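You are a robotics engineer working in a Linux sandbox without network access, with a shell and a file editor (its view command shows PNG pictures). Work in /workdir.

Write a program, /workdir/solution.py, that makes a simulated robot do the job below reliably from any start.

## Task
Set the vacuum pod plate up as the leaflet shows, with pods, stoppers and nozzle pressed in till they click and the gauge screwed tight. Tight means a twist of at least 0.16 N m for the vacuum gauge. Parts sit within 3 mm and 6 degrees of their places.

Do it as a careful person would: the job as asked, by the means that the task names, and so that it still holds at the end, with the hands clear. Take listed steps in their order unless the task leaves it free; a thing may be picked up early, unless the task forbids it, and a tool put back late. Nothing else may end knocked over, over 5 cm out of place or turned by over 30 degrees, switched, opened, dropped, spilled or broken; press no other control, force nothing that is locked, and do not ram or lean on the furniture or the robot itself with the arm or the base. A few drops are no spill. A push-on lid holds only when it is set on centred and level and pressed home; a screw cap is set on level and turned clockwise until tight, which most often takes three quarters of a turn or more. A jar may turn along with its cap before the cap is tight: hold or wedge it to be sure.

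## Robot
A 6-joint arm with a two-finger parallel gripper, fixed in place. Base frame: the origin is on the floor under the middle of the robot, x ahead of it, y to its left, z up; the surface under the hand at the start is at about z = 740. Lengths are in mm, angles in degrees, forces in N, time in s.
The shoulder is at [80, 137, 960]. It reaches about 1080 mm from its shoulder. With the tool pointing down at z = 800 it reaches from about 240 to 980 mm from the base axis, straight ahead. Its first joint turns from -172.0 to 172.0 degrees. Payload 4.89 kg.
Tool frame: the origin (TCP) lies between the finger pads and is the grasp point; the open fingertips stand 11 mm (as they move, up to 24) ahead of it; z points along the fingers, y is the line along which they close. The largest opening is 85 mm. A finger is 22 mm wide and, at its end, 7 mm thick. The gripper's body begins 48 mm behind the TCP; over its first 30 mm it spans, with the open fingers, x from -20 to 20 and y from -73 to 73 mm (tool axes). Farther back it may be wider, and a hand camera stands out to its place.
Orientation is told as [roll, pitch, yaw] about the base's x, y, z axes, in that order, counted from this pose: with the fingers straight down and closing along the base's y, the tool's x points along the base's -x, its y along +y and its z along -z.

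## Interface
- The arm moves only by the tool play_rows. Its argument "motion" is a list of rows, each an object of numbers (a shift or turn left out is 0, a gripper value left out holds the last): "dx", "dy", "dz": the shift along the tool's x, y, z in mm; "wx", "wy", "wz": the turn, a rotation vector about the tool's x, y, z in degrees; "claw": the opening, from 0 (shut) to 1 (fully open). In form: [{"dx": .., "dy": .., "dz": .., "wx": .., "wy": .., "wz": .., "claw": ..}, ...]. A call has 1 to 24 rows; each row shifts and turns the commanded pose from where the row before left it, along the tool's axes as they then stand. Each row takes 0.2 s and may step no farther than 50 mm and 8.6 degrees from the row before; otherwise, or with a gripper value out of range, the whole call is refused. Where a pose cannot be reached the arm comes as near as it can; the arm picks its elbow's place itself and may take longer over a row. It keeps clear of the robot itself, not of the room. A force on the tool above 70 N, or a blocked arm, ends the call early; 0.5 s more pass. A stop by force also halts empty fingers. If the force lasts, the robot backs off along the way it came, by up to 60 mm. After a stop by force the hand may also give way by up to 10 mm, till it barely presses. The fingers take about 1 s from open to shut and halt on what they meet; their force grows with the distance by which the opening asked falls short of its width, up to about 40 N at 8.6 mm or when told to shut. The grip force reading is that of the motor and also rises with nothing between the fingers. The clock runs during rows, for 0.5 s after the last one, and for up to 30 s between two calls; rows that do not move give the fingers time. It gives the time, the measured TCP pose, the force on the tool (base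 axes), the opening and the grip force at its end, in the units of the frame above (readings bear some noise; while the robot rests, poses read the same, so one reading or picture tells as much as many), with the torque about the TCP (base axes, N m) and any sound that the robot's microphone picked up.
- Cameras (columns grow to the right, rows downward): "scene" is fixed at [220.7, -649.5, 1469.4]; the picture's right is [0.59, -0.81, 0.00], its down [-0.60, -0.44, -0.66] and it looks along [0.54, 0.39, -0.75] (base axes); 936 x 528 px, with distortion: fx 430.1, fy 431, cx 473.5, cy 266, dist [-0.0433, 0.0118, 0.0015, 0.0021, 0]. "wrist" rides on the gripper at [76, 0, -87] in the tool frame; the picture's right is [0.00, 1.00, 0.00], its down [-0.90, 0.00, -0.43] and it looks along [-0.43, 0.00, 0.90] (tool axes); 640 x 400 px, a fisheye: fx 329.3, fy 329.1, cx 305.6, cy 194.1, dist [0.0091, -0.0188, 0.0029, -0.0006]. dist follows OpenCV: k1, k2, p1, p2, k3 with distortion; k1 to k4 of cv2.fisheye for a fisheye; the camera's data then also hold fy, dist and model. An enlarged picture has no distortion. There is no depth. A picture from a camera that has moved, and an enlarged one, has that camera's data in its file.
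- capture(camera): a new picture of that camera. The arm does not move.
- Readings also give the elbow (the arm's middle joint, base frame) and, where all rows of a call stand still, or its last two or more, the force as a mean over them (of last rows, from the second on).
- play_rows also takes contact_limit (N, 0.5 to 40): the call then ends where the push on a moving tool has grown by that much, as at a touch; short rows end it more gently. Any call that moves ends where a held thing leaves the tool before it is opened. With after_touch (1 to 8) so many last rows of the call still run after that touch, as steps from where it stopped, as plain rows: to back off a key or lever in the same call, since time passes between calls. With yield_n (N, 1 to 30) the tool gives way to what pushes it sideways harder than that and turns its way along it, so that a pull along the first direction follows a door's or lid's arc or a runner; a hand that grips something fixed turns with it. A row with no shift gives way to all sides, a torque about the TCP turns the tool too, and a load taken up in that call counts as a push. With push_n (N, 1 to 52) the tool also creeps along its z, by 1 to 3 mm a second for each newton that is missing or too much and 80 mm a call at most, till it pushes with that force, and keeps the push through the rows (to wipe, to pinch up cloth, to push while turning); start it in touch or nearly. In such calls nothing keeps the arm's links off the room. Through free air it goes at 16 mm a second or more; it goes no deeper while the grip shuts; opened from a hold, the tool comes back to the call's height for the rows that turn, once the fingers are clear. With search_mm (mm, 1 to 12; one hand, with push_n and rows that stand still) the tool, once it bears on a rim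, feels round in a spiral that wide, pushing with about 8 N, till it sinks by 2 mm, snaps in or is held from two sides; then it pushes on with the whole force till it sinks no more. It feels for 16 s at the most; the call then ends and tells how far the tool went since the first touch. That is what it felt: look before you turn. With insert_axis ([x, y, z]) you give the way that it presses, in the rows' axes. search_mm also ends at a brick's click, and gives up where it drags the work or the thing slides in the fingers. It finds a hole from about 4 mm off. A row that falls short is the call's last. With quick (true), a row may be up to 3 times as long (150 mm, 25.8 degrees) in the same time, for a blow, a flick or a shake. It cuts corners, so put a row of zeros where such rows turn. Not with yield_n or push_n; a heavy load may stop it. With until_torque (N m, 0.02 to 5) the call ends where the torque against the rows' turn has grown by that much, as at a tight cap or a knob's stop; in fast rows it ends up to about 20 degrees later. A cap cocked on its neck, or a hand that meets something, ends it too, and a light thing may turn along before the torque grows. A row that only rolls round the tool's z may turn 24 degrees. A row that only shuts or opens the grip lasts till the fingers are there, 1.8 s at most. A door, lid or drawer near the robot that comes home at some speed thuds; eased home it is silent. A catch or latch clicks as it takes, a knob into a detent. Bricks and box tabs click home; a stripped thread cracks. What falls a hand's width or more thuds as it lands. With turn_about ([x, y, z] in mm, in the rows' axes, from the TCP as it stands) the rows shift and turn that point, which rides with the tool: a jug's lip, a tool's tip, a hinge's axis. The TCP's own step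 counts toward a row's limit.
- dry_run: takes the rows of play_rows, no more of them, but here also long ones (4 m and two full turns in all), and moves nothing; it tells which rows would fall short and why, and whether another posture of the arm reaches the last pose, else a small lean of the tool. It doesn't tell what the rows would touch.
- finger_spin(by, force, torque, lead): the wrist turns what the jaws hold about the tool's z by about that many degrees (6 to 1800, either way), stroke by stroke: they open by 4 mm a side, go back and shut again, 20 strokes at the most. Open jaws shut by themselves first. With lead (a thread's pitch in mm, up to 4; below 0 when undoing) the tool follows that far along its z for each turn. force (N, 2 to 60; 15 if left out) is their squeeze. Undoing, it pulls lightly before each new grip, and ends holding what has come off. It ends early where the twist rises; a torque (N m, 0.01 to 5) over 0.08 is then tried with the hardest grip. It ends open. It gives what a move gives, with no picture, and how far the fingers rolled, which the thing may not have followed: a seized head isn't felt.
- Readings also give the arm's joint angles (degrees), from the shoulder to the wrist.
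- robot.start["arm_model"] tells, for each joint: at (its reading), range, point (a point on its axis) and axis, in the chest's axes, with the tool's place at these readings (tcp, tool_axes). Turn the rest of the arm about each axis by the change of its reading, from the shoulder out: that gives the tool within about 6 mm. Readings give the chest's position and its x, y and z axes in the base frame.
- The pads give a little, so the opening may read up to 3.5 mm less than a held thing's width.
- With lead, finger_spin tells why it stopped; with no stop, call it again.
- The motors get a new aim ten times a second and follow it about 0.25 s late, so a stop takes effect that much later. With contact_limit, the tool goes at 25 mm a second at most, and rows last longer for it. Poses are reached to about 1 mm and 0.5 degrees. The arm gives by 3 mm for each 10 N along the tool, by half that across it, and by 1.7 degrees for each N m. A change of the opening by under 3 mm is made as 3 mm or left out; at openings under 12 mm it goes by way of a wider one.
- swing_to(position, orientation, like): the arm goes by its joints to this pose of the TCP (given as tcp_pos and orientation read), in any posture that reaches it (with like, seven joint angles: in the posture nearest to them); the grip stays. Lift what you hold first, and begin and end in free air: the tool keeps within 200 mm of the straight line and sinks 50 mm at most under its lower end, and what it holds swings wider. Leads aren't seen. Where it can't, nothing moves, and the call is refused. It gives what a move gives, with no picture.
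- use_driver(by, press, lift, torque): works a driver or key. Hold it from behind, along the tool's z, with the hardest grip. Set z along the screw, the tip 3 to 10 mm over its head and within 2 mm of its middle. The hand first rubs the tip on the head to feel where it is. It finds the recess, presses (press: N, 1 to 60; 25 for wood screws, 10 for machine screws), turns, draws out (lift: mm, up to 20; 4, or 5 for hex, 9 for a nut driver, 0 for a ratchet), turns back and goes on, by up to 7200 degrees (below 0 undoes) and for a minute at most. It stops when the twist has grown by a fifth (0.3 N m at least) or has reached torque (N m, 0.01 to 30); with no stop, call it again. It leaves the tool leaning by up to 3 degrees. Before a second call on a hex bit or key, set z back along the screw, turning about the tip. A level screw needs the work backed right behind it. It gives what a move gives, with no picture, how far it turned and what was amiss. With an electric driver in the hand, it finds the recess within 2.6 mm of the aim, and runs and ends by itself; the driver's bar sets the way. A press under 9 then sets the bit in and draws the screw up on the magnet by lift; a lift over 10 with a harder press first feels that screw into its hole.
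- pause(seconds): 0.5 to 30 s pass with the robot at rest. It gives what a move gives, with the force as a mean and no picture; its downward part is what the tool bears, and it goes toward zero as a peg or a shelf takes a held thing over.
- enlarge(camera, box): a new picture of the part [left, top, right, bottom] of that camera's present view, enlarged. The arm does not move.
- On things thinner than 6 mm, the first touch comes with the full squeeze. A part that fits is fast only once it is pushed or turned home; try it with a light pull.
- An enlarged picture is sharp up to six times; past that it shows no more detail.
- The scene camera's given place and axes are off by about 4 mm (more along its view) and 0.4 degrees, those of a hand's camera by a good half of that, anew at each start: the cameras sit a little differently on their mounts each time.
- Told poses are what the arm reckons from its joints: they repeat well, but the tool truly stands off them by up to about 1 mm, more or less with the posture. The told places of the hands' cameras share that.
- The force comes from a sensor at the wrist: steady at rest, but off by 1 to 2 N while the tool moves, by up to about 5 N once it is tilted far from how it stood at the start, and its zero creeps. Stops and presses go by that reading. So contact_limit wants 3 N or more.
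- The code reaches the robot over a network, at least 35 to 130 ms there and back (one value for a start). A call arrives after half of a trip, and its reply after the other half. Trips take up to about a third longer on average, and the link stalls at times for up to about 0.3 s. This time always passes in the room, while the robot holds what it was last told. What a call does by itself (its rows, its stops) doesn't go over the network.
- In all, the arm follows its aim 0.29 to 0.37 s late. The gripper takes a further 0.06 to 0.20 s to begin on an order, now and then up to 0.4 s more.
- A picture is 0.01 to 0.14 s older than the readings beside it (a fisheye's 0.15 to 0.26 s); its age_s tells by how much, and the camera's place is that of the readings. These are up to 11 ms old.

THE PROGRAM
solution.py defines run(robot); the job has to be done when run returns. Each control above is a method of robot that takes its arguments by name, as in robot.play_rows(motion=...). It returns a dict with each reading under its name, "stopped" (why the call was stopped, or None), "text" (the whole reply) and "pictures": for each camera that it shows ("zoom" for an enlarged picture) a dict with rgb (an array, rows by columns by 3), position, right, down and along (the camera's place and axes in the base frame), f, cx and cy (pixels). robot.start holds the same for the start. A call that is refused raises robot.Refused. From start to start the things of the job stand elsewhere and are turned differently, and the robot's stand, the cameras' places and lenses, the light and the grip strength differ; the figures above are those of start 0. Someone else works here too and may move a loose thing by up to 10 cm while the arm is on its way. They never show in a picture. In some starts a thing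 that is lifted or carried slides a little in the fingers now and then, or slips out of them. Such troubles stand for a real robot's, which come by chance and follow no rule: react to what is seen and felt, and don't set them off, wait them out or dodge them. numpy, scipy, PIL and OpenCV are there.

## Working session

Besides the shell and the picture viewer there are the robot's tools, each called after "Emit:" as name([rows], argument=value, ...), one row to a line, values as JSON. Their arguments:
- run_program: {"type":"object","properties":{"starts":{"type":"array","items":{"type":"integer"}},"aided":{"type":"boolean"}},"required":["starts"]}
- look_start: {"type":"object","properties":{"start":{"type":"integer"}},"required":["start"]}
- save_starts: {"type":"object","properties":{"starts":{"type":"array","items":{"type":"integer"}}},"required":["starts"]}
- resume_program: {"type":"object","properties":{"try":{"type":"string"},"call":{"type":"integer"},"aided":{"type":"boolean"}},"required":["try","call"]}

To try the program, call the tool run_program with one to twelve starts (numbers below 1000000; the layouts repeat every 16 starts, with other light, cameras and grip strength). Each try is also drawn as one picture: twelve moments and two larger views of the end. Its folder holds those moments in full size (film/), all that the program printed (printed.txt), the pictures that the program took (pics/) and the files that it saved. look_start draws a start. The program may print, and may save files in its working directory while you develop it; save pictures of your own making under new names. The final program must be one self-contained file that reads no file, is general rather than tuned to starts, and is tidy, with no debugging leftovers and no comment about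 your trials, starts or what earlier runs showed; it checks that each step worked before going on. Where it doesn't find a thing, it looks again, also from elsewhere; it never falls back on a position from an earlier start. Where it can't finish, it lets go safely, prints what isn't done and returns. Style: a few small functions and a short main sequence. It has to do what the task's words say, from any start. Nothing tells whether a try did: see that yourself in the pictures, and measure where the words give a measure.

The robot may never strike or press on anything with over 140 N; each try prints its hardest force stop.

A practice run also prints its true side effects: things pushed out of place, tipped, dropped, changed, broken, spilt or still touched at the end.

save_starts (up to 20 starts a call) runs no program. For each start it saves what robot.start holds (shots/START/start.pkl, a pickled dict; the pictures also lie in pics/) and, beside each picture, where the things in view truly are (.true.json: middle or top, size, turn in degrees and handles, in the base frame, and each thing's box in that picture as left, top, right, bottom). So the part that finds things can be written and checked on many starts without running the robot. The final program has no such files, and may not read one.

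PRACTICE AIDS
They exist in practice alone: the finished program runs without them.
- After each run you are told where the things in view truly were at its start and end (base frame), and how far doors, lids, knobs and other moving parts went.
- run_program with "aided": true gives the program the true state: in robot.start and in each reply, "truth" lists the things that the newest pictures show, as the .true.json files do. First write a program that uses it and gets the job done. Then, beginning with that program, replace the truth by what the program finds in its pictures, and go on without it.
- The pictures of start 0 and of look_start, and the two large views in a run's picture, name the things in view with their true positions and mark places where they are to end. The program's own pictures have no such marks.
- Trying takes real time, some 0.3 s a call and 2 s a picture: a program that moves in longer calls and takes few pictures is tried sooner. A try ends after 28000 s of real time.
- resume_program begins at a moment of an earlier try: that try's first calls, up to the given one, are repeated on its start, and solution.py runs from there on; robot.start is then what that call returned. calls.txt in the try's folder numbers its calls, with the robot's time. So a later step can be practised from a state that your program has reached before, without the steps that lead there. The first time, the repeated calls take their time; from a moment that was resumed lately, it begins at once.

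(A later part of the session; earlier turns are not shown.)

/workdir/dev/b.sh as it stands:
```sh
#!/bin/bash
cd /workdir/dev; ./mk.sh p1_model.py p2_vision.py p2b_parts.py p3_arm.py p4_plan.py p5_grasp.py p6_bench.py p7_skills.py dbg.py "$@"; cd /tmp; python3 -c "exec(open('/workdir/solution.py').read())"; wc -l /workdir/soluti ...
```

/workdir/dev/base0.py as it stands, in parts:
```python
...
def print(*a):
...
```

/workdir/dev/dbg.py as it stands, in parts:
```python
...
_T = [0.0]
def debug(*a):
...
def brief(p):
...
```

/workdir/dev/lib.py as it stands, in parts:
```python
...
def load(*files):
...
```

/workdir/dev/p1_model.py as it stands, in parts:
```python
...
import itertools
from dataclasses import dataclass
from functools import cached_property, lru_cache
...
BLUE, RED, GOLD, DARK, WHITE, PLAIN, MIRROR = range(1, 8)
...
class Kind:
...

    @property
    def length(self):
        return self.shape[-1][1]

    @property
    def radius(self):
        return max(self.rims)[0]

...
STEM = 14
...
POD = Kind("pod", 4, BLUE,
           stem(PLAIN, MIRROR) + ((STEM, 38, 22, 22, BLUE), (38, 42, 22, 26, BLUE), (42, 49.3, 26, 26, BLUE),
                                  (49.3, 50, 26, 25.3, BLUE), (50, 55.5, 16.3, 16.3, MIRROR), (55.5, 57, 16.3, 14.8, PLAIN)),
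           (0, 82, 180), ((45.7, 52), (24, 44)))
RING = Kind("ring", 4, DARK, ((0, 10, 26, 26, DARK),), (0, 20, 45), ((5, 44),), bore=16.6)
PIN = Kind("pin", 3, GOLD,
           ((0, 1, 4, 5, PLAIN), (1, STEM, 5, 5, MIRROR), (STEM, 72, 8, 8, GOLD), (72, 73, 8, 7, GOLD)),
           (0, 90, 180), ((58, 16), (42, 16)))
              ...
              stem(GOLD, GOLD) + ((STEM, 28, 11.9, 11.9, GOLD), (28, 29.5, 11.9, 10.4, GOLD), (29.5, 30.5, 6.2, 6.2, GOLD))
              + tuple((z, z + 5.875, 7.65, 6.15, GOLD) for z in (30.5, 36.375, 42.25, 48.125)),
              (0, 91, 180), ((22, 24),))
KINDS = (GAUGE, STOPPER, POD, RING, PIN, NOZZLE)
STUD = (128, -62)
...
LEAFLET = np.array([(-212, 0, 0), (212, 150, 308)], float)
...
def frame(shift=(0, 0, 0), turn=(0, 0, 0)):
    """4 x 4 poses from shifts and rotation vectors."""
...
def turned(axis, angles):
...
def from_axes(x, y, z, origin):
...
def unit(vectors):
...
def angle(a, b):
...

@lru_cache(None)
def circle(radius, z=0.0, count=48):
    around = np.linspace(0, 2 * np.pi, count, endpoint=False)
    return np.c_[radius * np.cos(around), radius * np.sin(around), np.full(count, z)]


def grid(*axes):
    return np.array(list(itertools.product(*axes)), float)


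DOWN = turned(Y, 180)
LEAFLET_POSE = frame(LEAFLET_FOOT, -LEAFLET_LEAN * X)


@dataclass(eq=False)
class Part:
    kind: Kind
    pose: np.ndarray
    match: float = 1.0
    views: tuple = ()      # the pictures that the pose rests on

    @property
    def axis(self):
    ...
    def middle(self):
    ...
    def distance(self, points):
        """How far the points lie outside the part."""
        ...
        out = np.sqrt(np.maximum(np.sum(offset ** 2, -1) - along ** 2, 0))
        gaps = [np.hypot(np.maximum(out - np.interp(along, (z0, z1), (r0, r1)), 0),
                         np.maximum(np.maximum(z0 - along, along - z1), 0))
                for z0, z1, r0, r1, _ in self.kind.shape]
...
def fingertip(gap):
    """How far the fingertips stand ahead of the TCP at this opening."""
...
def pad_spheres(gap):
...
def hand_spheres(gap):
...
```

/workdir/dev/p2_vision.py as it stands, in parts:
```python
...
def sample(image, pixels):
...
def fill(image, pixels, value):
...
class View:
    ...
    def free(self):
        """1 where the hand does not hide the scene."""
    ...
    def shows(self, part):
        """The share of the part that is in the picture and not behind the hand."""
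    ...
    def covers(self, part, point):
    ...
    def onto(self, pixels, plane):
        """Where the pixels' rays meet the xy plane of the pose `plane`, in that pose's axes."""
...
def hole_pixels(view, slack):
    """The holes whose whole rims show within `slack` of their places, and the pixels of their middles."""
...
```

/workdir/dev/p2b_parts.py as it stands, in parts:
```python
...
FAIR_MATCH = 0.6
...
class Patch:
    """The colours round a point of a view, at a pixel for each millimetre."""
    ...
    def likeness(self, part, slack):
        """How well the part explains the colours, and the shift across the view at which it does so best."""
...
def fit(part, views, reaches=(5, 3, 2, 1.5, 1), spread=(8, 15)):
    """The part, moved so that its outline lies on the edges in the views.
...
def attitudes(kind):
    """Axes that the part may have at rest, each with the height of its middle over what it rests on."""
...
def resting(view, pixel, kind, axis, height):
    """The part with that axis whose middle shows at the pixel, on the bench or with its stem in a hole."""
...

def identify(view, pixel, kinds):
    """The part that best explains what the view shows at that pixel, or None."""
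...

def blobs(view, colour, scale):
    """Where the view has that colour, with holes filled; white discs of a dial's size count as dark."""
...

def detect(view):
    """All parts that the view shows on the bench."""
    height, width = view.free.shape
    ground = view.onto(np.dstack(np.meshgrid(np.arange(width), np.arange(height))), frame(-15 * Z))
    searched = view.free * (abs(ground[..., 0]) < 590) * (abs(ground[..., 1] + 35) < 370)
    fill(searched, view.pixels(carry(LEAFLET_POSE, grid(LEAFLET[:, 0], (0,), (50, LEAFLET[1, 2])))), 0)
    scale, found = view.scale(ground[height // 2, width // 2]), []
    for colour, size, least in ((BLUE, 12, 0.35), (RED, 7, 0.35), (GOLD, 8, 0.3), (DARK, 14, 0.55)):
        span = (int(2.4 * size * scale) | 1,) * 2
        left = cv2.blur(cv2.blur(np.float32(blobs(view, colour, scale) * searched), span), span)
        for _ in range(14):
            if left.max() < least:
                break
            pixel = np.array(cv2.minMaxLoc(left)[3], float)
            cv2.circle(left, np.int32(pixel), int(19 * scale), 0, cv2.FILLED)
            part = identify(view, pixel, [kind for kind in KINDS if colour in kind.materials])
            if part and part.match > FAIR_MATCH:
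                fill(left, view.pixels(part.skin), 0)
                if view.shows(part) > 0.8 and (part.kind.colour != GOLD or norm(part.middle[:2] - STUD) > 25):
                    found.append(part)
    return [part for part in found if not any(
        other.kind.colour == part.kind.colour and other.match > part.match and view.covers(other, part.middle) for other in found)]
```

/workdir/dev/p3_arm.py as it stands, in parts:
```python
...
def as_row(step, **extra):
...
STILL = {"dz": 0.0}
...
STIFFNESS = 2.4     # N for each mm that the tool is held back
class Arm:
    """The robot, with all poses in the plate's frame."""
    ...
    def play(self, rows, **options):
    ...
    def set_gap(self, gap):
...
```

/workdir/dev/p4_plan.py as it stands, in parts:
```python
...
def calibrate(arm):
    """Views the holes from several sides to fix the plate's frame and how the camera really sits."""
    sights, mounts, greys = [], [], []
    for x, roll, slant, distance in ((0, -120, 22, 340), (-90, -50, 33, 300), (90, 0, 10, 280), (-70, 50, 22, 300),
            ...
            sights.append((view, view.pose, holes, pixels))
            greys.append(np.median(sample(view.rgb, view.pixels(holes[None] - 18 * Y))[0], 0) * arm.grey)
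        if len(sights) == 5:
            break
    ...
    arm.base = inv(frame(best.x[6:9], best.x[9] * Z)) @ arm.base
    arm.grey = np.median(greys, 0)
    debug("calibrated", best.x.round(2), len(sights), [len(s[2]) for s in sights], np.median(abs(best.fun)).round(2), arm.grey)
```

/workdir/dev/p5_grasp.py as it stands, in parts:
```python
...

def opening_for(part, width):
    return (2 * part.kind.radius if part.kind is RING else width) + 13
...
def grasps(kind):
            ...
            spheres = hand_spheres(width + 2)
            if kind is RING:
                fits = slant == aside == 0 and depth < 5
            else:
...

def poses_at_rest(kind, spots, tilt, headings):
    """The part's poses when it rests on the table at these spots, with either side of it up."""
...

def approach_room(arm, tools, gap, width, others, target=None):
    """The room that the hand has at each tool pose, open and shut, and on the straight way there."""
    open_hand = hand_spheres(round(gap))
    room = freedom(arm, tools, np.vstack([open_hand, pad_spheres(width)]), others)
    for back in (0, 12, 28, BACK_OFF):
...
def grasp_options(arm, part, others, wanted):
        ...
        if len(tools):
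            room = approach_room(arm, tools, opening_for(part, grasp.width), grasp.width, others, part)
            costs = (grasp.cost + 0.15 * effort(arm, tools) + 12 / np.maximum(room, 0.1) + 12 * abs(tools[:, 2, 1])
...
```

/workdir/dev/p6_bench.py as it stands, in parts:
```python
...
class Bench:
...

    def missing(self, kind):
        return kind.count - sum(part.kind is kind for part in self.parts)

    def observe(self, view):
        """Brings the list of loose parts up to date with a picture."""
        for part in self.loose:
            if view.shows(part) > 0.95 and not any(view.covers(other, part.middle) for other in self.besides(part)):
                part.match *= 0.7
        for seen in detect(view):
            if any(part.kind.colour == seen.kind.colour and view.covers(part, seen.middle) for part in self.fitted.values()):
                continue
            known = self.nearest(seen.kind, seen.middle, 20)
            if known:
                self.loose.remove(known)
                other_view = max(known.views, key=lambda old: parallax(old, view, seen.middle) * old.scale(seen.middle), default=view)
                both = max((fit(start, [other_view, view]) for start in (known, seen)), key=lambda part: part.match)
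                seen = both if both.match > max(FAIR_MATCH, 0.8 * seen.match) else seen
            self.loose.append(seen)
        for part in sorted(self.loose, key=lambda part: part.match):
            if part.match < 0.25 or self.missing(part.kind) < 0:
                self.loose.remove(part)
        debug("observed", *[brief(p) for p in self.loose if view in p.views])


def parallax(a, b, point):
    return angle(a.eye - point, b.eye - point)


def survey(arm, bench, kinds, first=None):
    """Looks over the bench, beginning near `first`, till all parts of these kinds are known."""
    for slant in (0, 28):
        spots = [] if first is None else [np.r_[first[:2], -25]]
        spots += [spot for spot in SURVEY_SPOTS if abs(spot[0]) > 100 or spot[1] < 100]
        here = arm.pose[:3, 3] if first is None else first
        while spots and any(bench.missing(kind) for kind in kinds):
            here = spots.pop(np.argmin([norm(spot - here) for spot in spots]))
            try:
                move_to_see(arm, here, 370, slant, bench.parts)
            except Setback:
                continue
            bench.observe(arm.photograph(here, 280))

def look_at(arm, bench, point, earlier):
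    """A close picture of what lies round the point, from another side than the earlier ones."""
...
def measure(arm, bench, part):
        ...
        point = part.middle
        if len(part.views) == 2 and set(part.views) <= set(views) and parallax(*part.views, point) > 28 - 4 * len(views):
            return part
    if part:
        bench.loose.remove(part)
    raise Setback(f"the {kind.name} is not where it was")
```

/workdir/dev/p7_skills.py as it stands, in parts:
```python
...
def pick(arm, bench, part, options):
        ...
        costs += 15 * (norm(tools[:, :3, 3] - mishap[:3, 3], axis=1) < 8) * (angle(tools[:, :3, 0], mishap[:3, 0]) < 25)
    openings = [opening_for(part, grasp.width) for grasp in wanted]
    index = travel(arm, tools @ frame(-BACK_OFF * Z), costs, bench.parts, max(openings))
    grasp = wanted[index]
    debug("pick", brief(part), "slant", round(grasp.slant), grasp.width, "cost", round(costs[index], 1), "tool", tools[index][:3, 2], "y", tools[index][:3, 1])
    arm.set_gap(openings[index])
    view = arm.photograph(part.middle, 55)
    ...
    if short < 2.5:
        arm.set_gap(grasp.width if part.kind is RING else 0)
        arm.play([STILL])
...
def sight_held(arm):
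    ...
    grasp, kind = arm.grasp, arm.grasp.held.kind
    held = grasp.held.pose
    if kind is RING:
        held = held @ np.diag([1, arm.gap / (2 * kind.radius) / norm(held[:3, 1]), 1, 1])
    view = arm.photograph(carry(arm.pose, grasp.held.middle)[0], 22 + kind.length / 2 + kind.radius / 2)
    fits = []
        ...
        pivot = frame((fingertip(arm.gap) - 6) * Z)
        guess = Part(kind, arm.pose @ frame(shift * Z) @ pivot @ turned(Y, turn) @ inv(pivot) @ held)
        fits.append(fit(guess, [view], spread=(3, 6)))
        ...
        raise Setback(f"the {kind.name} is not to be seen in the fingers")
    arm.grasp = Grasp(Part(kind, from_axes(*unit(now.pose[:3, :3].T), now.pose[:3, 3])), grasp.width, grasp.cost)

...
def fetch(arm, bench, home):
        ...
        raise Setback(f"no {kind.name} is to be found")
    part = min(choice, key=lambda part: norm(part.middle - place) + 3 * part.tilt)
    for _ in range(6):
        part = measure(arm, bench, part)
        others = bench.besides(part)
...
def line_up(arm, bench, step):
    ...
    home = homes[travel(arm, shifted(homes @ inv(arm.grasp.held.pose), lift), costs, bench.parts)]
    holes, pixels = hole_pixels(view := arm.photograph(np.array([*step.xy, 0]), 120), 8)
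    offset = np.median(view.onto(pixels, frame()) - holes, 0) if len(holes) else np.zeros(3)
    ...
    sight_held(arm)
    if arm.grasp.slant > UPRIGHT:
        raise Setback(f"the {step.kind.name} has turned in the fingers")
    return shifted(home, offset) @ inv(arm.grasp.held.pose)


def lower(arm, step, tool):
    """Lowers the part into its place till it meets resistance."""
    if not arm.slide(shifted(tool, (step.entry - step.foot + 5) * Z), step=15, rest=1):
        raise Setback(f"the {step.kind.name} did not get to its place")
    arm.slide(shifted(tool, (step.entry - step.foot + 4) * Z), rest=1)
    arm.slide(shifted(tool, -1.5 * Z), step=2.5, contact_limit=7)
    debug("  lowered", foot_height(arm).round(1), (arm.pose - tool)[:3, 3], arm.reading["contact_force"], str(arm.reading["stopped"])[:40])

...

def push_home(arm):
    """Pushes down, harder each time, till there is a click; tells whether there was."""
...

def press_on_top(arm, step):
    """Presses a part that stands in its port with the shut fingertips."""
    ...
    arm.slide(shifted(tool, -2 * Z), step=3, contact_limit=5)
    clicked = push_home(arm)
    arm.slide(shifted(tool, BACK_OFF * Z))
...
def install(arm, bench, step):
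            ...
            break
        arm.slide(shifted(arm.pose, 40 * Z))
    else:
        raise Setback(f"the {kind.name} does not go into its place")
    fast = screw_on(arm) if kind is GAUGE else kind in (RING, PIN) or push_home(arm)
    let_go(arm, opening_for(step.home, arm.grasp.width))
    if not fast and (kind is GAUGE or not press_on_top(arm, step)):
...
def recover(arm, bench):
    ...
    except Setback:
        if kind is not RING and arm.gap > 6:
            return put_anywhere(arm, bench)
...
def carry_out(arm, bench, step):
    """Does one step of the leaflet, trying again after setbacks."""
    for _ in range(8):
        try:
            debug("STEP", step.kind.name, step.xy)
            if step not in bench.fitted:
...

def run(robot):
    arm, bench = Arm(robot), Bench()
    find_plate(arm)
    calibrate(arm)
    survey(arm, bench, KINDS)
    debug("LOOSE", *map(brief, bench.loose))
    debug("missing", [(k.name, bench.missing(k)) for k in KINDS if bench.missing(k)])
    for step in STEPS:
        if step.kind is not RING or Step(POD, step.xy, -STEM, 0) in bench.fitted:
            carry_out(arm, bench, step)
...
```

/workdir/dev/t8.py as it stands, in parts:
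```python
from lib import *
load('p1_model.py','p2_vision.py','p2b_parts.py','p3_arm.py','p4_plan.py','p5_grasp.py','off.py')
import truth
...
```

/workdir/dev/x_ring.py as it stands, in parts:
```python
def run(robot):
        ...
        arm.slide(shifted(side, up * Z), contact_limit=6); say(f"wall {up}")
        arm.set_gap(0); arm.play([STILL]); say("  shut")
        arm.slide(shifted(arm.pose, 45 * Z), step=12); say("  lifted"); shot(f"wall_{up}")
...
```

View /tmp/m.png

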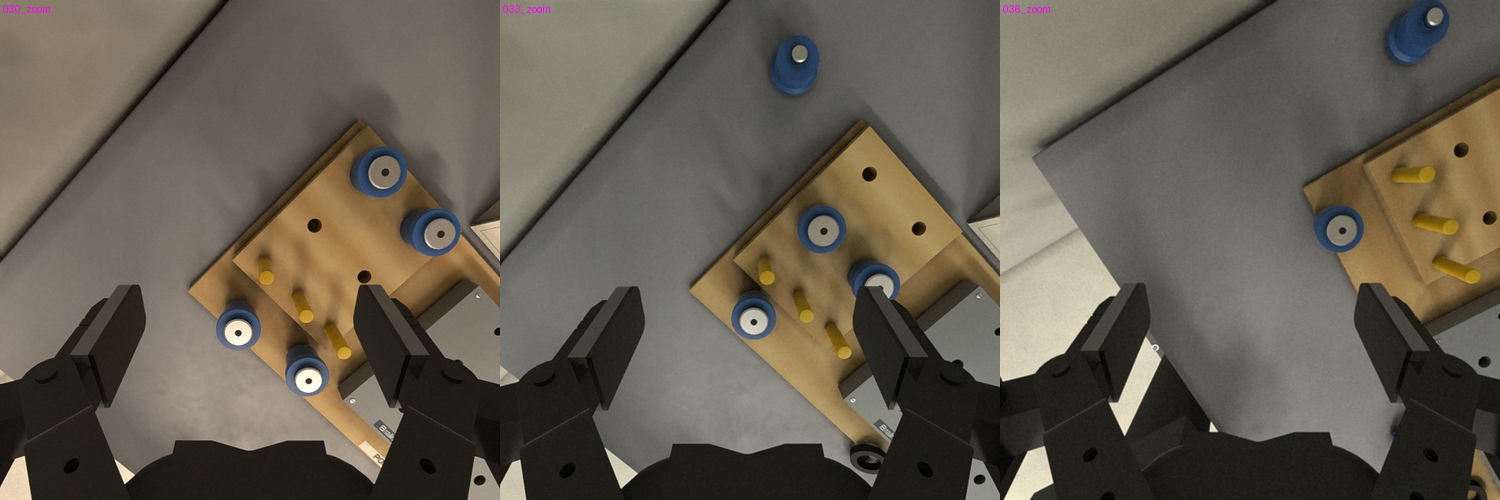

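```bash
cd /workdir/dev; cat > ed.py <<'E'
def sub(f,a,b,n=1):
    s=open(f).read(); assert s.count(a)>=1,(f,a); open(f,'w').write(s.replace(a,b) if n==0 else s.replace(a,b,n))
def between(f,a,b,new):
    s=open(f).read(); i=s.index(a); j=len(s) if b is None else s.index(b,i+1); open(f,'w').write(s[:i]+new+s[j:])
E
python3 - <<'E'
from ed import *
# model
sub('p1_model.py','(0, 20, 45), ((5, 44),), bore=16.6)','(0, 20, 45), ((7, 12),), bore=16.6)')
sub('p1_model.py','''for z in (30.5, 36.375, 42.25, 48.125)),''','''for z in (30.5, 36.375, 42.25, 48.125))
              + ((54, 54.01, 4.3, 4.3, PLAIN),),''')
sub('p1_model.py','''        gaps = [np.hypot(np.maximum(out - np.interp(along, (z0, z1), (r0, r1)), 0),
''','''        inside = np.maximum(self.kind.bore - out, 0)
        gaps = [np.hypot(np.maximum(out - np.interp(along, (z0, z1), (r0, r1)), inside),
''')
# detection
between('p2b_parts.py','def identify(','def blobs(','''def readings(view, pixel, kinds):
    """The few parts that best explain what the view shows at that pixel."""
    guesses = []
    for kind in kinds:
        patch = Patch(view, resting(view, pixel, kind, X, kind.radius).middle, kind)
        for attitude in attitudes(kind):
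            part = resting(view, pixel, kind, *attitude)
            score, shift = patch.likeness(part, 18)
            if score > 0.4:
                guesses.append(resting(view, view.pixels(part.middle + shift), kind, *attitude))
                guesses[-1].match = score
    tried = []
    for guess in sorted(guesses, key=credit, reverse=True):
        if len(tried) < 4 and all(guess.kind != t.kind or angle(guess.axis, t.axis) > 30 for t in tried):
            tried.append(guess)
    return [fit(guess, [view]) for guess in tried]


def credit(part):
    """A standing pin seen aslant looks like a lying one, and is the safer one to believe in."""
    return part.match + 0.15 * (part.kind is PIN and part.tilt < 10)


def is_credible(view, part):
    """Rules out the stud, parts that are half hidden, and dark edges that look like a ring from its side."""
    if part.kind.colour == GOLD and norm(part.middle[:2] - STUD) < 15:
        return False
    return view.shows(part) > 0.8 and (part.kind is not RING or abs(unit(view.eye - part.middle) @ part.axis) > 0.5)


''')
between('p2b_parts.py','def detect(',None,'''def detect(view):
    """All parts that the view shows on the bench."""
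    height, width = view.free.shape
    pixels = np.dstack(np.meshgrid(np.arange(width), np.arange(height)))
    ground, print_ = view.onto(pixels, frame(-15 * Z)), view.onto(pixels, LEAFLET_POSE @ turned(X, 90))
    searched = (view.free * (abs(ground[..., 0]) < 590) * (abs(ground[..., 1] + 35) < 370)
                * ((abs(print_[..., 0]) > LEAFLET[1, 0]) | (print_[..., 1] < 35) | (print_[..., 1] > LEAFLET[1, 2])))
    scale, found = view.scale(ground[height // 2, width // 2]), []
    for colour, size, least in ((BLUE, 12, 0.35), (RED, 7, 0.35), (GOLD, 8, 0.3), (DARK, 14, 0.55)):
        span = (int(2.4 * size * scale) | 1,) * 2
        left = cv2.blur(cv2.blur(np.float32(blobs(view, colour, scale) * searched), span), span)
        for _ in range(14):
            if left.max() < least:
                break
            pixel = np.array(cv2.minMaxLoc(left)[3], float)
            cv2.circle(left, np.int32(pixel), int(19 * scale), 0, cv2.FILLED)
            part = max(readings(view, pixel, [kind for kind in KINDS if colour in kind.materials]), key=credit, default=None)
            if part and part.match > FAIR_MATCH:
                fill(left, view.pixels(part.skin), 0)
                found += [part] * is_credible(view, part)
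    return [part for part in found if not any(
        other.kind.colour == part.kind.colour and other.match > part.match and view.covers(other, part.middle) for other in found)]
''')
sub('p2b_parts.py','found += [part] * is_credible(view, part)','if is_credible(view, part):\n                    found.append(part)')
# calibration colour
sub('p4_plan.py','sights, mounts, greys = [], [], []','sights, mounts = [], []')
sub('p4_plan.py','''            greys.append(np.median(sample(view.rgb, view.pixels(holes[None] - 18 * Y))[0], 0) * arm.grey)
''','')
sub('p4_plan.py','''    arm.grey = np.median(greys, 0)
''','''    arm.grey *= np.median(np.vstack([sample(view.rgb, view.pixels(holes[None] - 18 * Y))[0] for view, _, holes, _ in sights]), 0)
''')
# grasps
between('p5_grasp.py','def opening_for(','def poses_at_rest(','''@lru_cache(None)
def grasps(kind):
    """Grasps across the part (a ring's wall) in which the pads meet only the place to be gripped, and end to end."""
    found, walls = [], (-19.6, 19.6) if kind is RING else (0,)
    for index, (z, width) in enumerate(kind.grips):
        for slant, depth, aside, wall in grid(np.arange(-170, 181, 10), (3.5, 5.5, 8), (-3, 0, 3), walls):
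            if kind is RING:
                depth -= 4
            held = Part(kind, frame((aside, wall, fingertip(width) - depth)) @ turned(Y, 180 + slant) @ frame(-z * Z))
            spheres = hand_spheres(width + (5 if kind is RING else 2))
            if np.all(held.distance(spheres[:, :3]) - spheres[:, 3] > 0.7) and (slant % 180 and not wall or not aside):
                if kind is not RING or abs(slant) <= 40:
                    found.append(Grasp(held, width, 2 * index + (8 - depth) * 0.8 + abs(aside) * 0.4))
    if kind not in (RING, PIN):
        for side, depth in grid((-90, 90), (5.5, 8)):
            pose = frame((fingertip(kind.length) - depth) * Z) @ turned(X, side) @ turned(Z, 90) @ frame(-kind.length / 2 * Z)
            found.append(Grasp(Part(kind, pose), kind.length, 12 - depth))
    return found


''')
sub('p5_grasp.py','''    @property
    def slant(self):''','''    @property
    def opening(self):
        return round(self.width + 13)

    @property
    def slant(self):''')
s=open('p5_grasp.py').read()
import re
s=re.sub(r'opening_for\([\w.]+, grasp\.width\)','grasp.opening',s)
s=s.replace('def approach_room(arm, tools, gap, width, others, target=None):','def approach_room(arm, tools, grasp, others, target=None):').replace('hand_spheres(round(gap))\n','hand_spheres(grasp.opening)\n').replace('pad_spheres(width)]), others)','pad_spheres(grasp.width)]), others)').replace('grasp.opening, grasp.width, ','grasp, ')
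open('p5_grasp.py','w').write(s)
# bench
between('p6_bench.py','    def missing(','def look_at(','''    def missing(self, kind):
        return max(kind.count - sum(part.kind is kind for part in self.parts), 0)

    def observe(self, view):
        """Brings the list of loose parts up to date with a picture."""
        for seen in detect(view):
            if any(part.kind.colour == seen.kind.colour and view.covers(part, seen.middle) for part in self.fitted.values()):
                continue
            known = self.nearest(seen.kind, seen.middle, 20)
            if known:
                self.loose.remove(known)
                other_view = max(known.views, key=lambda old: parallax(old, view, seen.middle) * old.scale(seen.middle), default=view)
                both = max((fit(start, [other_view, view]) for start in (known, seen)), key=lambda part: part.match)
                seen = both if both.match > max(FAIR_MATCH, 0.8 * seen.match) else seen
            self.loose.append(seen)
        for part in self.loose:
            in_sight = view.shows(part) > 0.95 and not any(view.covers(other, part.middle) for other in self.besides(part) if is_sure(other))
            if in_sight and view not in part.views and not (is_sure(part) and fit(part, [view], (2, 1), (1, 2)).match > 0.5):
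                part.match *= 0.55
        self.loose = [part for part in self.loose if part.match > 0.28]
        debug("observed", *[brief(p) for p in self.loose if view in p.views])


def parallax(a, b, point):
    return angle(a.eye - point, b.eye - point)


def is_sure(part):
    """Has it been seen from two sides, or been put there by the hand?"""
    return part.match > FAIR_MATCH and (not part.views or parallax(part.views[0], part.views[-1], part.middle) > 12)


def confirm(arm, bench):
    """Takes a close look at each part that is in doubt."""
    for _ in range(20):
        part = min((part for part in bench.loose if not is_sure(part)), key=lambda part: norm(part.middle - arm.pose[:3, 3]), default=None)
        if part is None:
            return
        with suppress(Setback):
            bench.observe(look_at(arm, bench, part.middle, part.views))
        if part in bench.loose:
            part.match *= 0.7
            bench.loose = [part for part in bench.loose if part.match > 0.28]


def survey(arm, bench, kinds, first=None):
    """Looks over the bench, beginning near `first`, till all parts of these kinds are known."""
    for slant in (0, 28):
        spots = [] if first is None else [np.r_[first[:2], -25]]
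        spots += [spot for spot in SURVEY_SPOTS if abs(spot[0]) > 100 or spot[1] < 100]
        here = arm.pose[:3, 3] if first is None else first
        while spots and any(map(bench.missing, kinds)):
            here = spots.pop(np.argmin([norm(spot - here) for spot in spots]))
            with suppress(Setback):
                move_to_see(arm, here, 370, slant, bench.parts)
                bench.observe(arm.photograph(here, 280))
            if not (spots and any(map(bench.missing, kinds))):
                confirm(arm, bench)


''')
sub('p1_model.py','from dataclasses','from contextlib import suppress\nfrom dataclasses')
sub('p6_bench.py','''> 28 - 4 * len(views):
            return part
''','''> 28 - 4 * len(views):
            rivals = [fit(rival, part.views) for rival in readings(views[-1], views[-1].pixels(point), [kind])]
            best = max([part, *rivals], key=lambda rival: rival.match - 0.03 * (rival is not part))
            if best is not part: debug("RIVAL", brief(part), brief(best))
            bench.loose[bench.loose.index(part)] = best
            return best
''')
# skills
f='p7_skills.py'
sub(f,'''    openings = [opening_for(part, grasp.width) for grasp in wanted]
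    index = travel(arm, tools @ frame(-BACK_OFF * Z), costs, bench.parts, max(openings))
''','''    index = travel(arm, tools @ frame(-BACK_OFF * Z), costs, bench.parts, max(grasp.opening for grasp in wanted))
''')
sub(f,'openings[index]','grasp.opening',0)
sub(f,'arm.set_gap(grasp.width if part.kind is RING else 0)','arm.set_gap(0)')
sub(f,'''    held = grasp.held.pose
    if kind is RING:
        held = held @ np.diag([1, arm.gap / (2 * kind.radius) / norm(held[:3, 1]), 1, 1])
''','')
sub(f,'inv(pivot) @ held)','inv(pivot) @ grasp.held.pose)')
sub(f,'''Grasp(Part(kind, from_axes(*unit(now.pose[:3, :3].T), now.pose[:3, 3])), grasp.width, grasp.cost)''','''Grasp(now, grasp.width, grasp.cost)''')
sub(f,'opening_for(part, grasp.width)','grasp.opening')
sub(f,'opening_for(step.home, arm.grasp.width)','arm.grasp.opening')
sub(f,'norm(part.middle - place) + 3 * part.tilt)','norm(part.middle - place) + 3 * part.tilt + 1000 * (not is_sure(part)))')
between(f,'    holes, pixels = hole_pixels(view :=','    if arm.grasp.slant > UPRIGHT','''    view = arm.photograph(np.array([*step.xy, 0]), 120)
    in_front = bench.parts + [Part(step.kind, arm.pose @ arm.grasp.held.pose)]
    offsets = [view.onto(pixel, frame()) - hole for hole, pixel in zip(*hole_pixels(view, 8))
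               if not any(view.covers(part, hole) for part in in_front)]
    if offsets:
        arm.base = shifted(arm.base, -np.median(offsets, 0))
    debug("  holes", len(offsets), np.median(offsets, 0) if offsets else None)
    sight_held(arm)
''')
sub(f,'return shifted(home, offset) @ inv(','return home @ inv(')
between(f,'def push_home(','def press_on_top(','''def push_home(arm, way):
    """Pushes down over that way, harder each time, till there is a click; tells whether there was."""
    down, start = arm.pose[:3, :3].T @ -Z, arm.pose[2, 3]
    for depth in (min(way, 3) + 8, *[3] * 8):
        if "snap" in arm.heard or start - arm.pose[2, 3] > way + 6 or arm.reading["contact_force"][2] > 36:
            break
        arm.play([as_row(frame(down * depth / 4))] * 4 + [STILL] * 2)
        debug("  push", (start - arm.pose[2, 3]).round(1), arm.reading["contact_force"], arm.heard)
    arm.play([as_row(frame(-down * max(arm.reading["contact_force"][2], 0) / STIFFNESS / 2))] * 2)
    return "snap" in arm.heard


''')
sub(f,'clicked = push_home(arm)','clicked = push_home(arm, arm.pose[2, 3] - tool[2, 3])')
sub(f,'or push_home(arm)\n','or push_home(arm, foot_height(arm) - step.foot)\n')
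between(f,'        if kind is RING:\n            arm.slide(shifted(tool, (step.entry','        arm.slide(shifted(arm.pose, 40 * Z))','''        lower(arm, step, tool)
        reached = step.entry - (1.5 if kind is RING else 3.5)
        if foot_height(arm) > reached and kind is not RING:
            feel_in(arm, 12)
        if foot_height(arm) <= reached:
            break
''')
sub(f,'if kind is not RING and arm.gap > 6:','if arm.gap > 6:')
sub(f,'for _ in range(8):\n        try:','for _ in range(6):\n        try:')
sub(f,'''debug("STEP", step.kind.name, step.xy)''','''debug("STEP", step.kind.name, step.xy); dump(arm, bench)''')
between(f,'def run(robot):','    for step in STEPS:\n        if step.kind','''def run(robot):
    arm, bench = resumed(robot)
    if not bench.parts:
        find_plate(arm)
        calibrate(arm)
        survey(arm, bench, KINDS)
    debug("LOOSE", *map(brief, bench.loose))
    debug("missing", [(k.name, bench.missing(k)) for k in KINDS if bench.missing(k)])
''')
sub(f,'if step.kind is not RING or Step(POD, step.xy, -STEM, 0) in bench.fitted:','if step not in bench.fitted and (step.kind is not RING or Step(POD, step.xy, -STEM, 0) in bench.fitted):')
E
cat >> dbg.py <<'E'

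class TimeUp(BaseException): pass
class Counted:
    def __init__(self, robot): self._r = robot; self.start = robot.start; self.Refused = robot.Refused; self.n = 0
    def __getattr__(self, name):
        def call(**k):
            if _T[0] > _CAP[0]: raise TimeUp
            self.n += 1
            return getattr(self._r, name)(**k)
        return call
_CAP = [1900]
RESUME = None
def dump(arm, bench):
    flat = lambda p: (p.kind.name, p.pose, p.match)
    start = dict(arm.robot.start); start["pictures"] = {k: {**v, "rgb": v["rgb"][..., :1] * 0} for k, v in start["pictures"].items()}
    if not _S: pickle.dump(start, open("start.pkl", "wb")); _S.append(1)
    pickle.dump(dict(arm={k: getattr(arm, k) for k in ("base", "mount", "told_mount", "grey")}, loose=[flat(p) for p in bench.loose],
                     fitted=[STEPS.index(s) for s in bench.fitted]), open("state_%d.pkl" % arm.robot.n, "wb"))
    debug("  call", arm.robot.n)
_S = []
def resumed(robot):
    robot = Counted(robot)
    if not RESUME: return Arm(robot), Bench()
    now = robot.start
    robot.start = pickle.load(open("/workdir/runs/%s/start.pkl" % RESUME[0], "rb"))
    arm, bench = Arm(robot), Bench()
    st = pickle.load(open("/workdir/runs/%s/state_%d.pkl" % RESUME, "rb"))
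    for k, v in st["arm"].items(): setattr(arm, k, v)
    arm.play([STILL]); robot.n += RESUME[1]; _CAP[0] = _T[0] + 900
    bench.loose = [Part(next(k for k in KINDS if k.name == n), p, m) for n, p, m in st["loose"]]
    bench.fitted = {STEPS[i]: STEPS[i].home for i in st["fitted"]}
    return arm, bench
_run = run
def run(robot):
    try: _run(robot)
    except TimeUp: print("TIME UP")
E
grep -n opening_for *.py; ./b.sh; cat > t11.py <<'E'
from t8 import *
print([(round(g.slant),g.held.middle.round(1).tolist(),round(g.cost,1),flattest_rest(g)) for g in grasps(RING) if g.held.middle[1]>0 and g.held.axis[0]>=-1e-6])
rng=np.random.default_rng(0)
for i in range(16):
    arm,parts=layout(i,rng)
    for p in parts:
        if p.kind is RING:
            o=seating_options(arm,p,[q for q in parts if q is not p],Part(RING,frame((0,0,36))))
            print(i,len(o),round(min([x[0] for x in o]+[99]),1),end='; ')
E
python3 t11.py
```

```text
1561 /workdir/solution.py
[(10, [-0.3, 19.6, 25.6], np.float64(5.2), (0, np.float64(4.046778860312784))), (0, [-0.0, 19.6, 27.6], np.float64(6.8), (0, np.float64(7.5))), (0, [-0.0, 19.6, 25.6], np.float64(5.2), (0, np.float64(5.5))), (0, [-0.0, 19.6, 23.1], np.float64(3.2), (0, np.float64(3.0)))]
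0 201 7.2; 0 171 7.8; 0 204 8.5; 0 204 8.3; 1 201 8.1; 1 204 8.4; 1 201 8.1; 1 177 8.7; 2 201 6.7; 2 204 8.2; 2 201 7.4; 2 204 8.5; 3 201 7.1; 3 204 7.1; 3 204 8.2; 3 204 8.0; 4 201 8.2; 4 204 8.4; 4 201 8.2; 4 204 7.9; 5 201 8.0; 5 201 8.4; 5 164 8.7; 5 204 8.4; 6 201 8.2; 6 201 8.0; 6 201 8.2; 6 201 8.5; 7 201 8.1; 7 201 8.5; 7 183 8.2; 7 201 8.5; 8 204 7.3; 8 201 7.4; 8 201 8.2; 8 141 8.5; 9 201 8.2; 9 204 8.4; 9 183 7.8; 9 204 8.5; 10 204 8.2; 10 201 8.6; 10 201 7.2; 10 201 8.1; 11 201 7.5; 11 201 8.3; 11 201 8.2; 11 201 8.5; 12 201 8.1; 12 201 8.6; 12 204 8.2; 12 201 8.4; 13 204 6.6; 13 201 8.6; 13 204 8.2; 13 201 8.1; 14 198 7.7; 14 201 8.3; 14 201 8.2; 14 201 8.7; 15 201 8.2; 15 204 8.5; 15 201 8.2; 15 201 8.6; 
```

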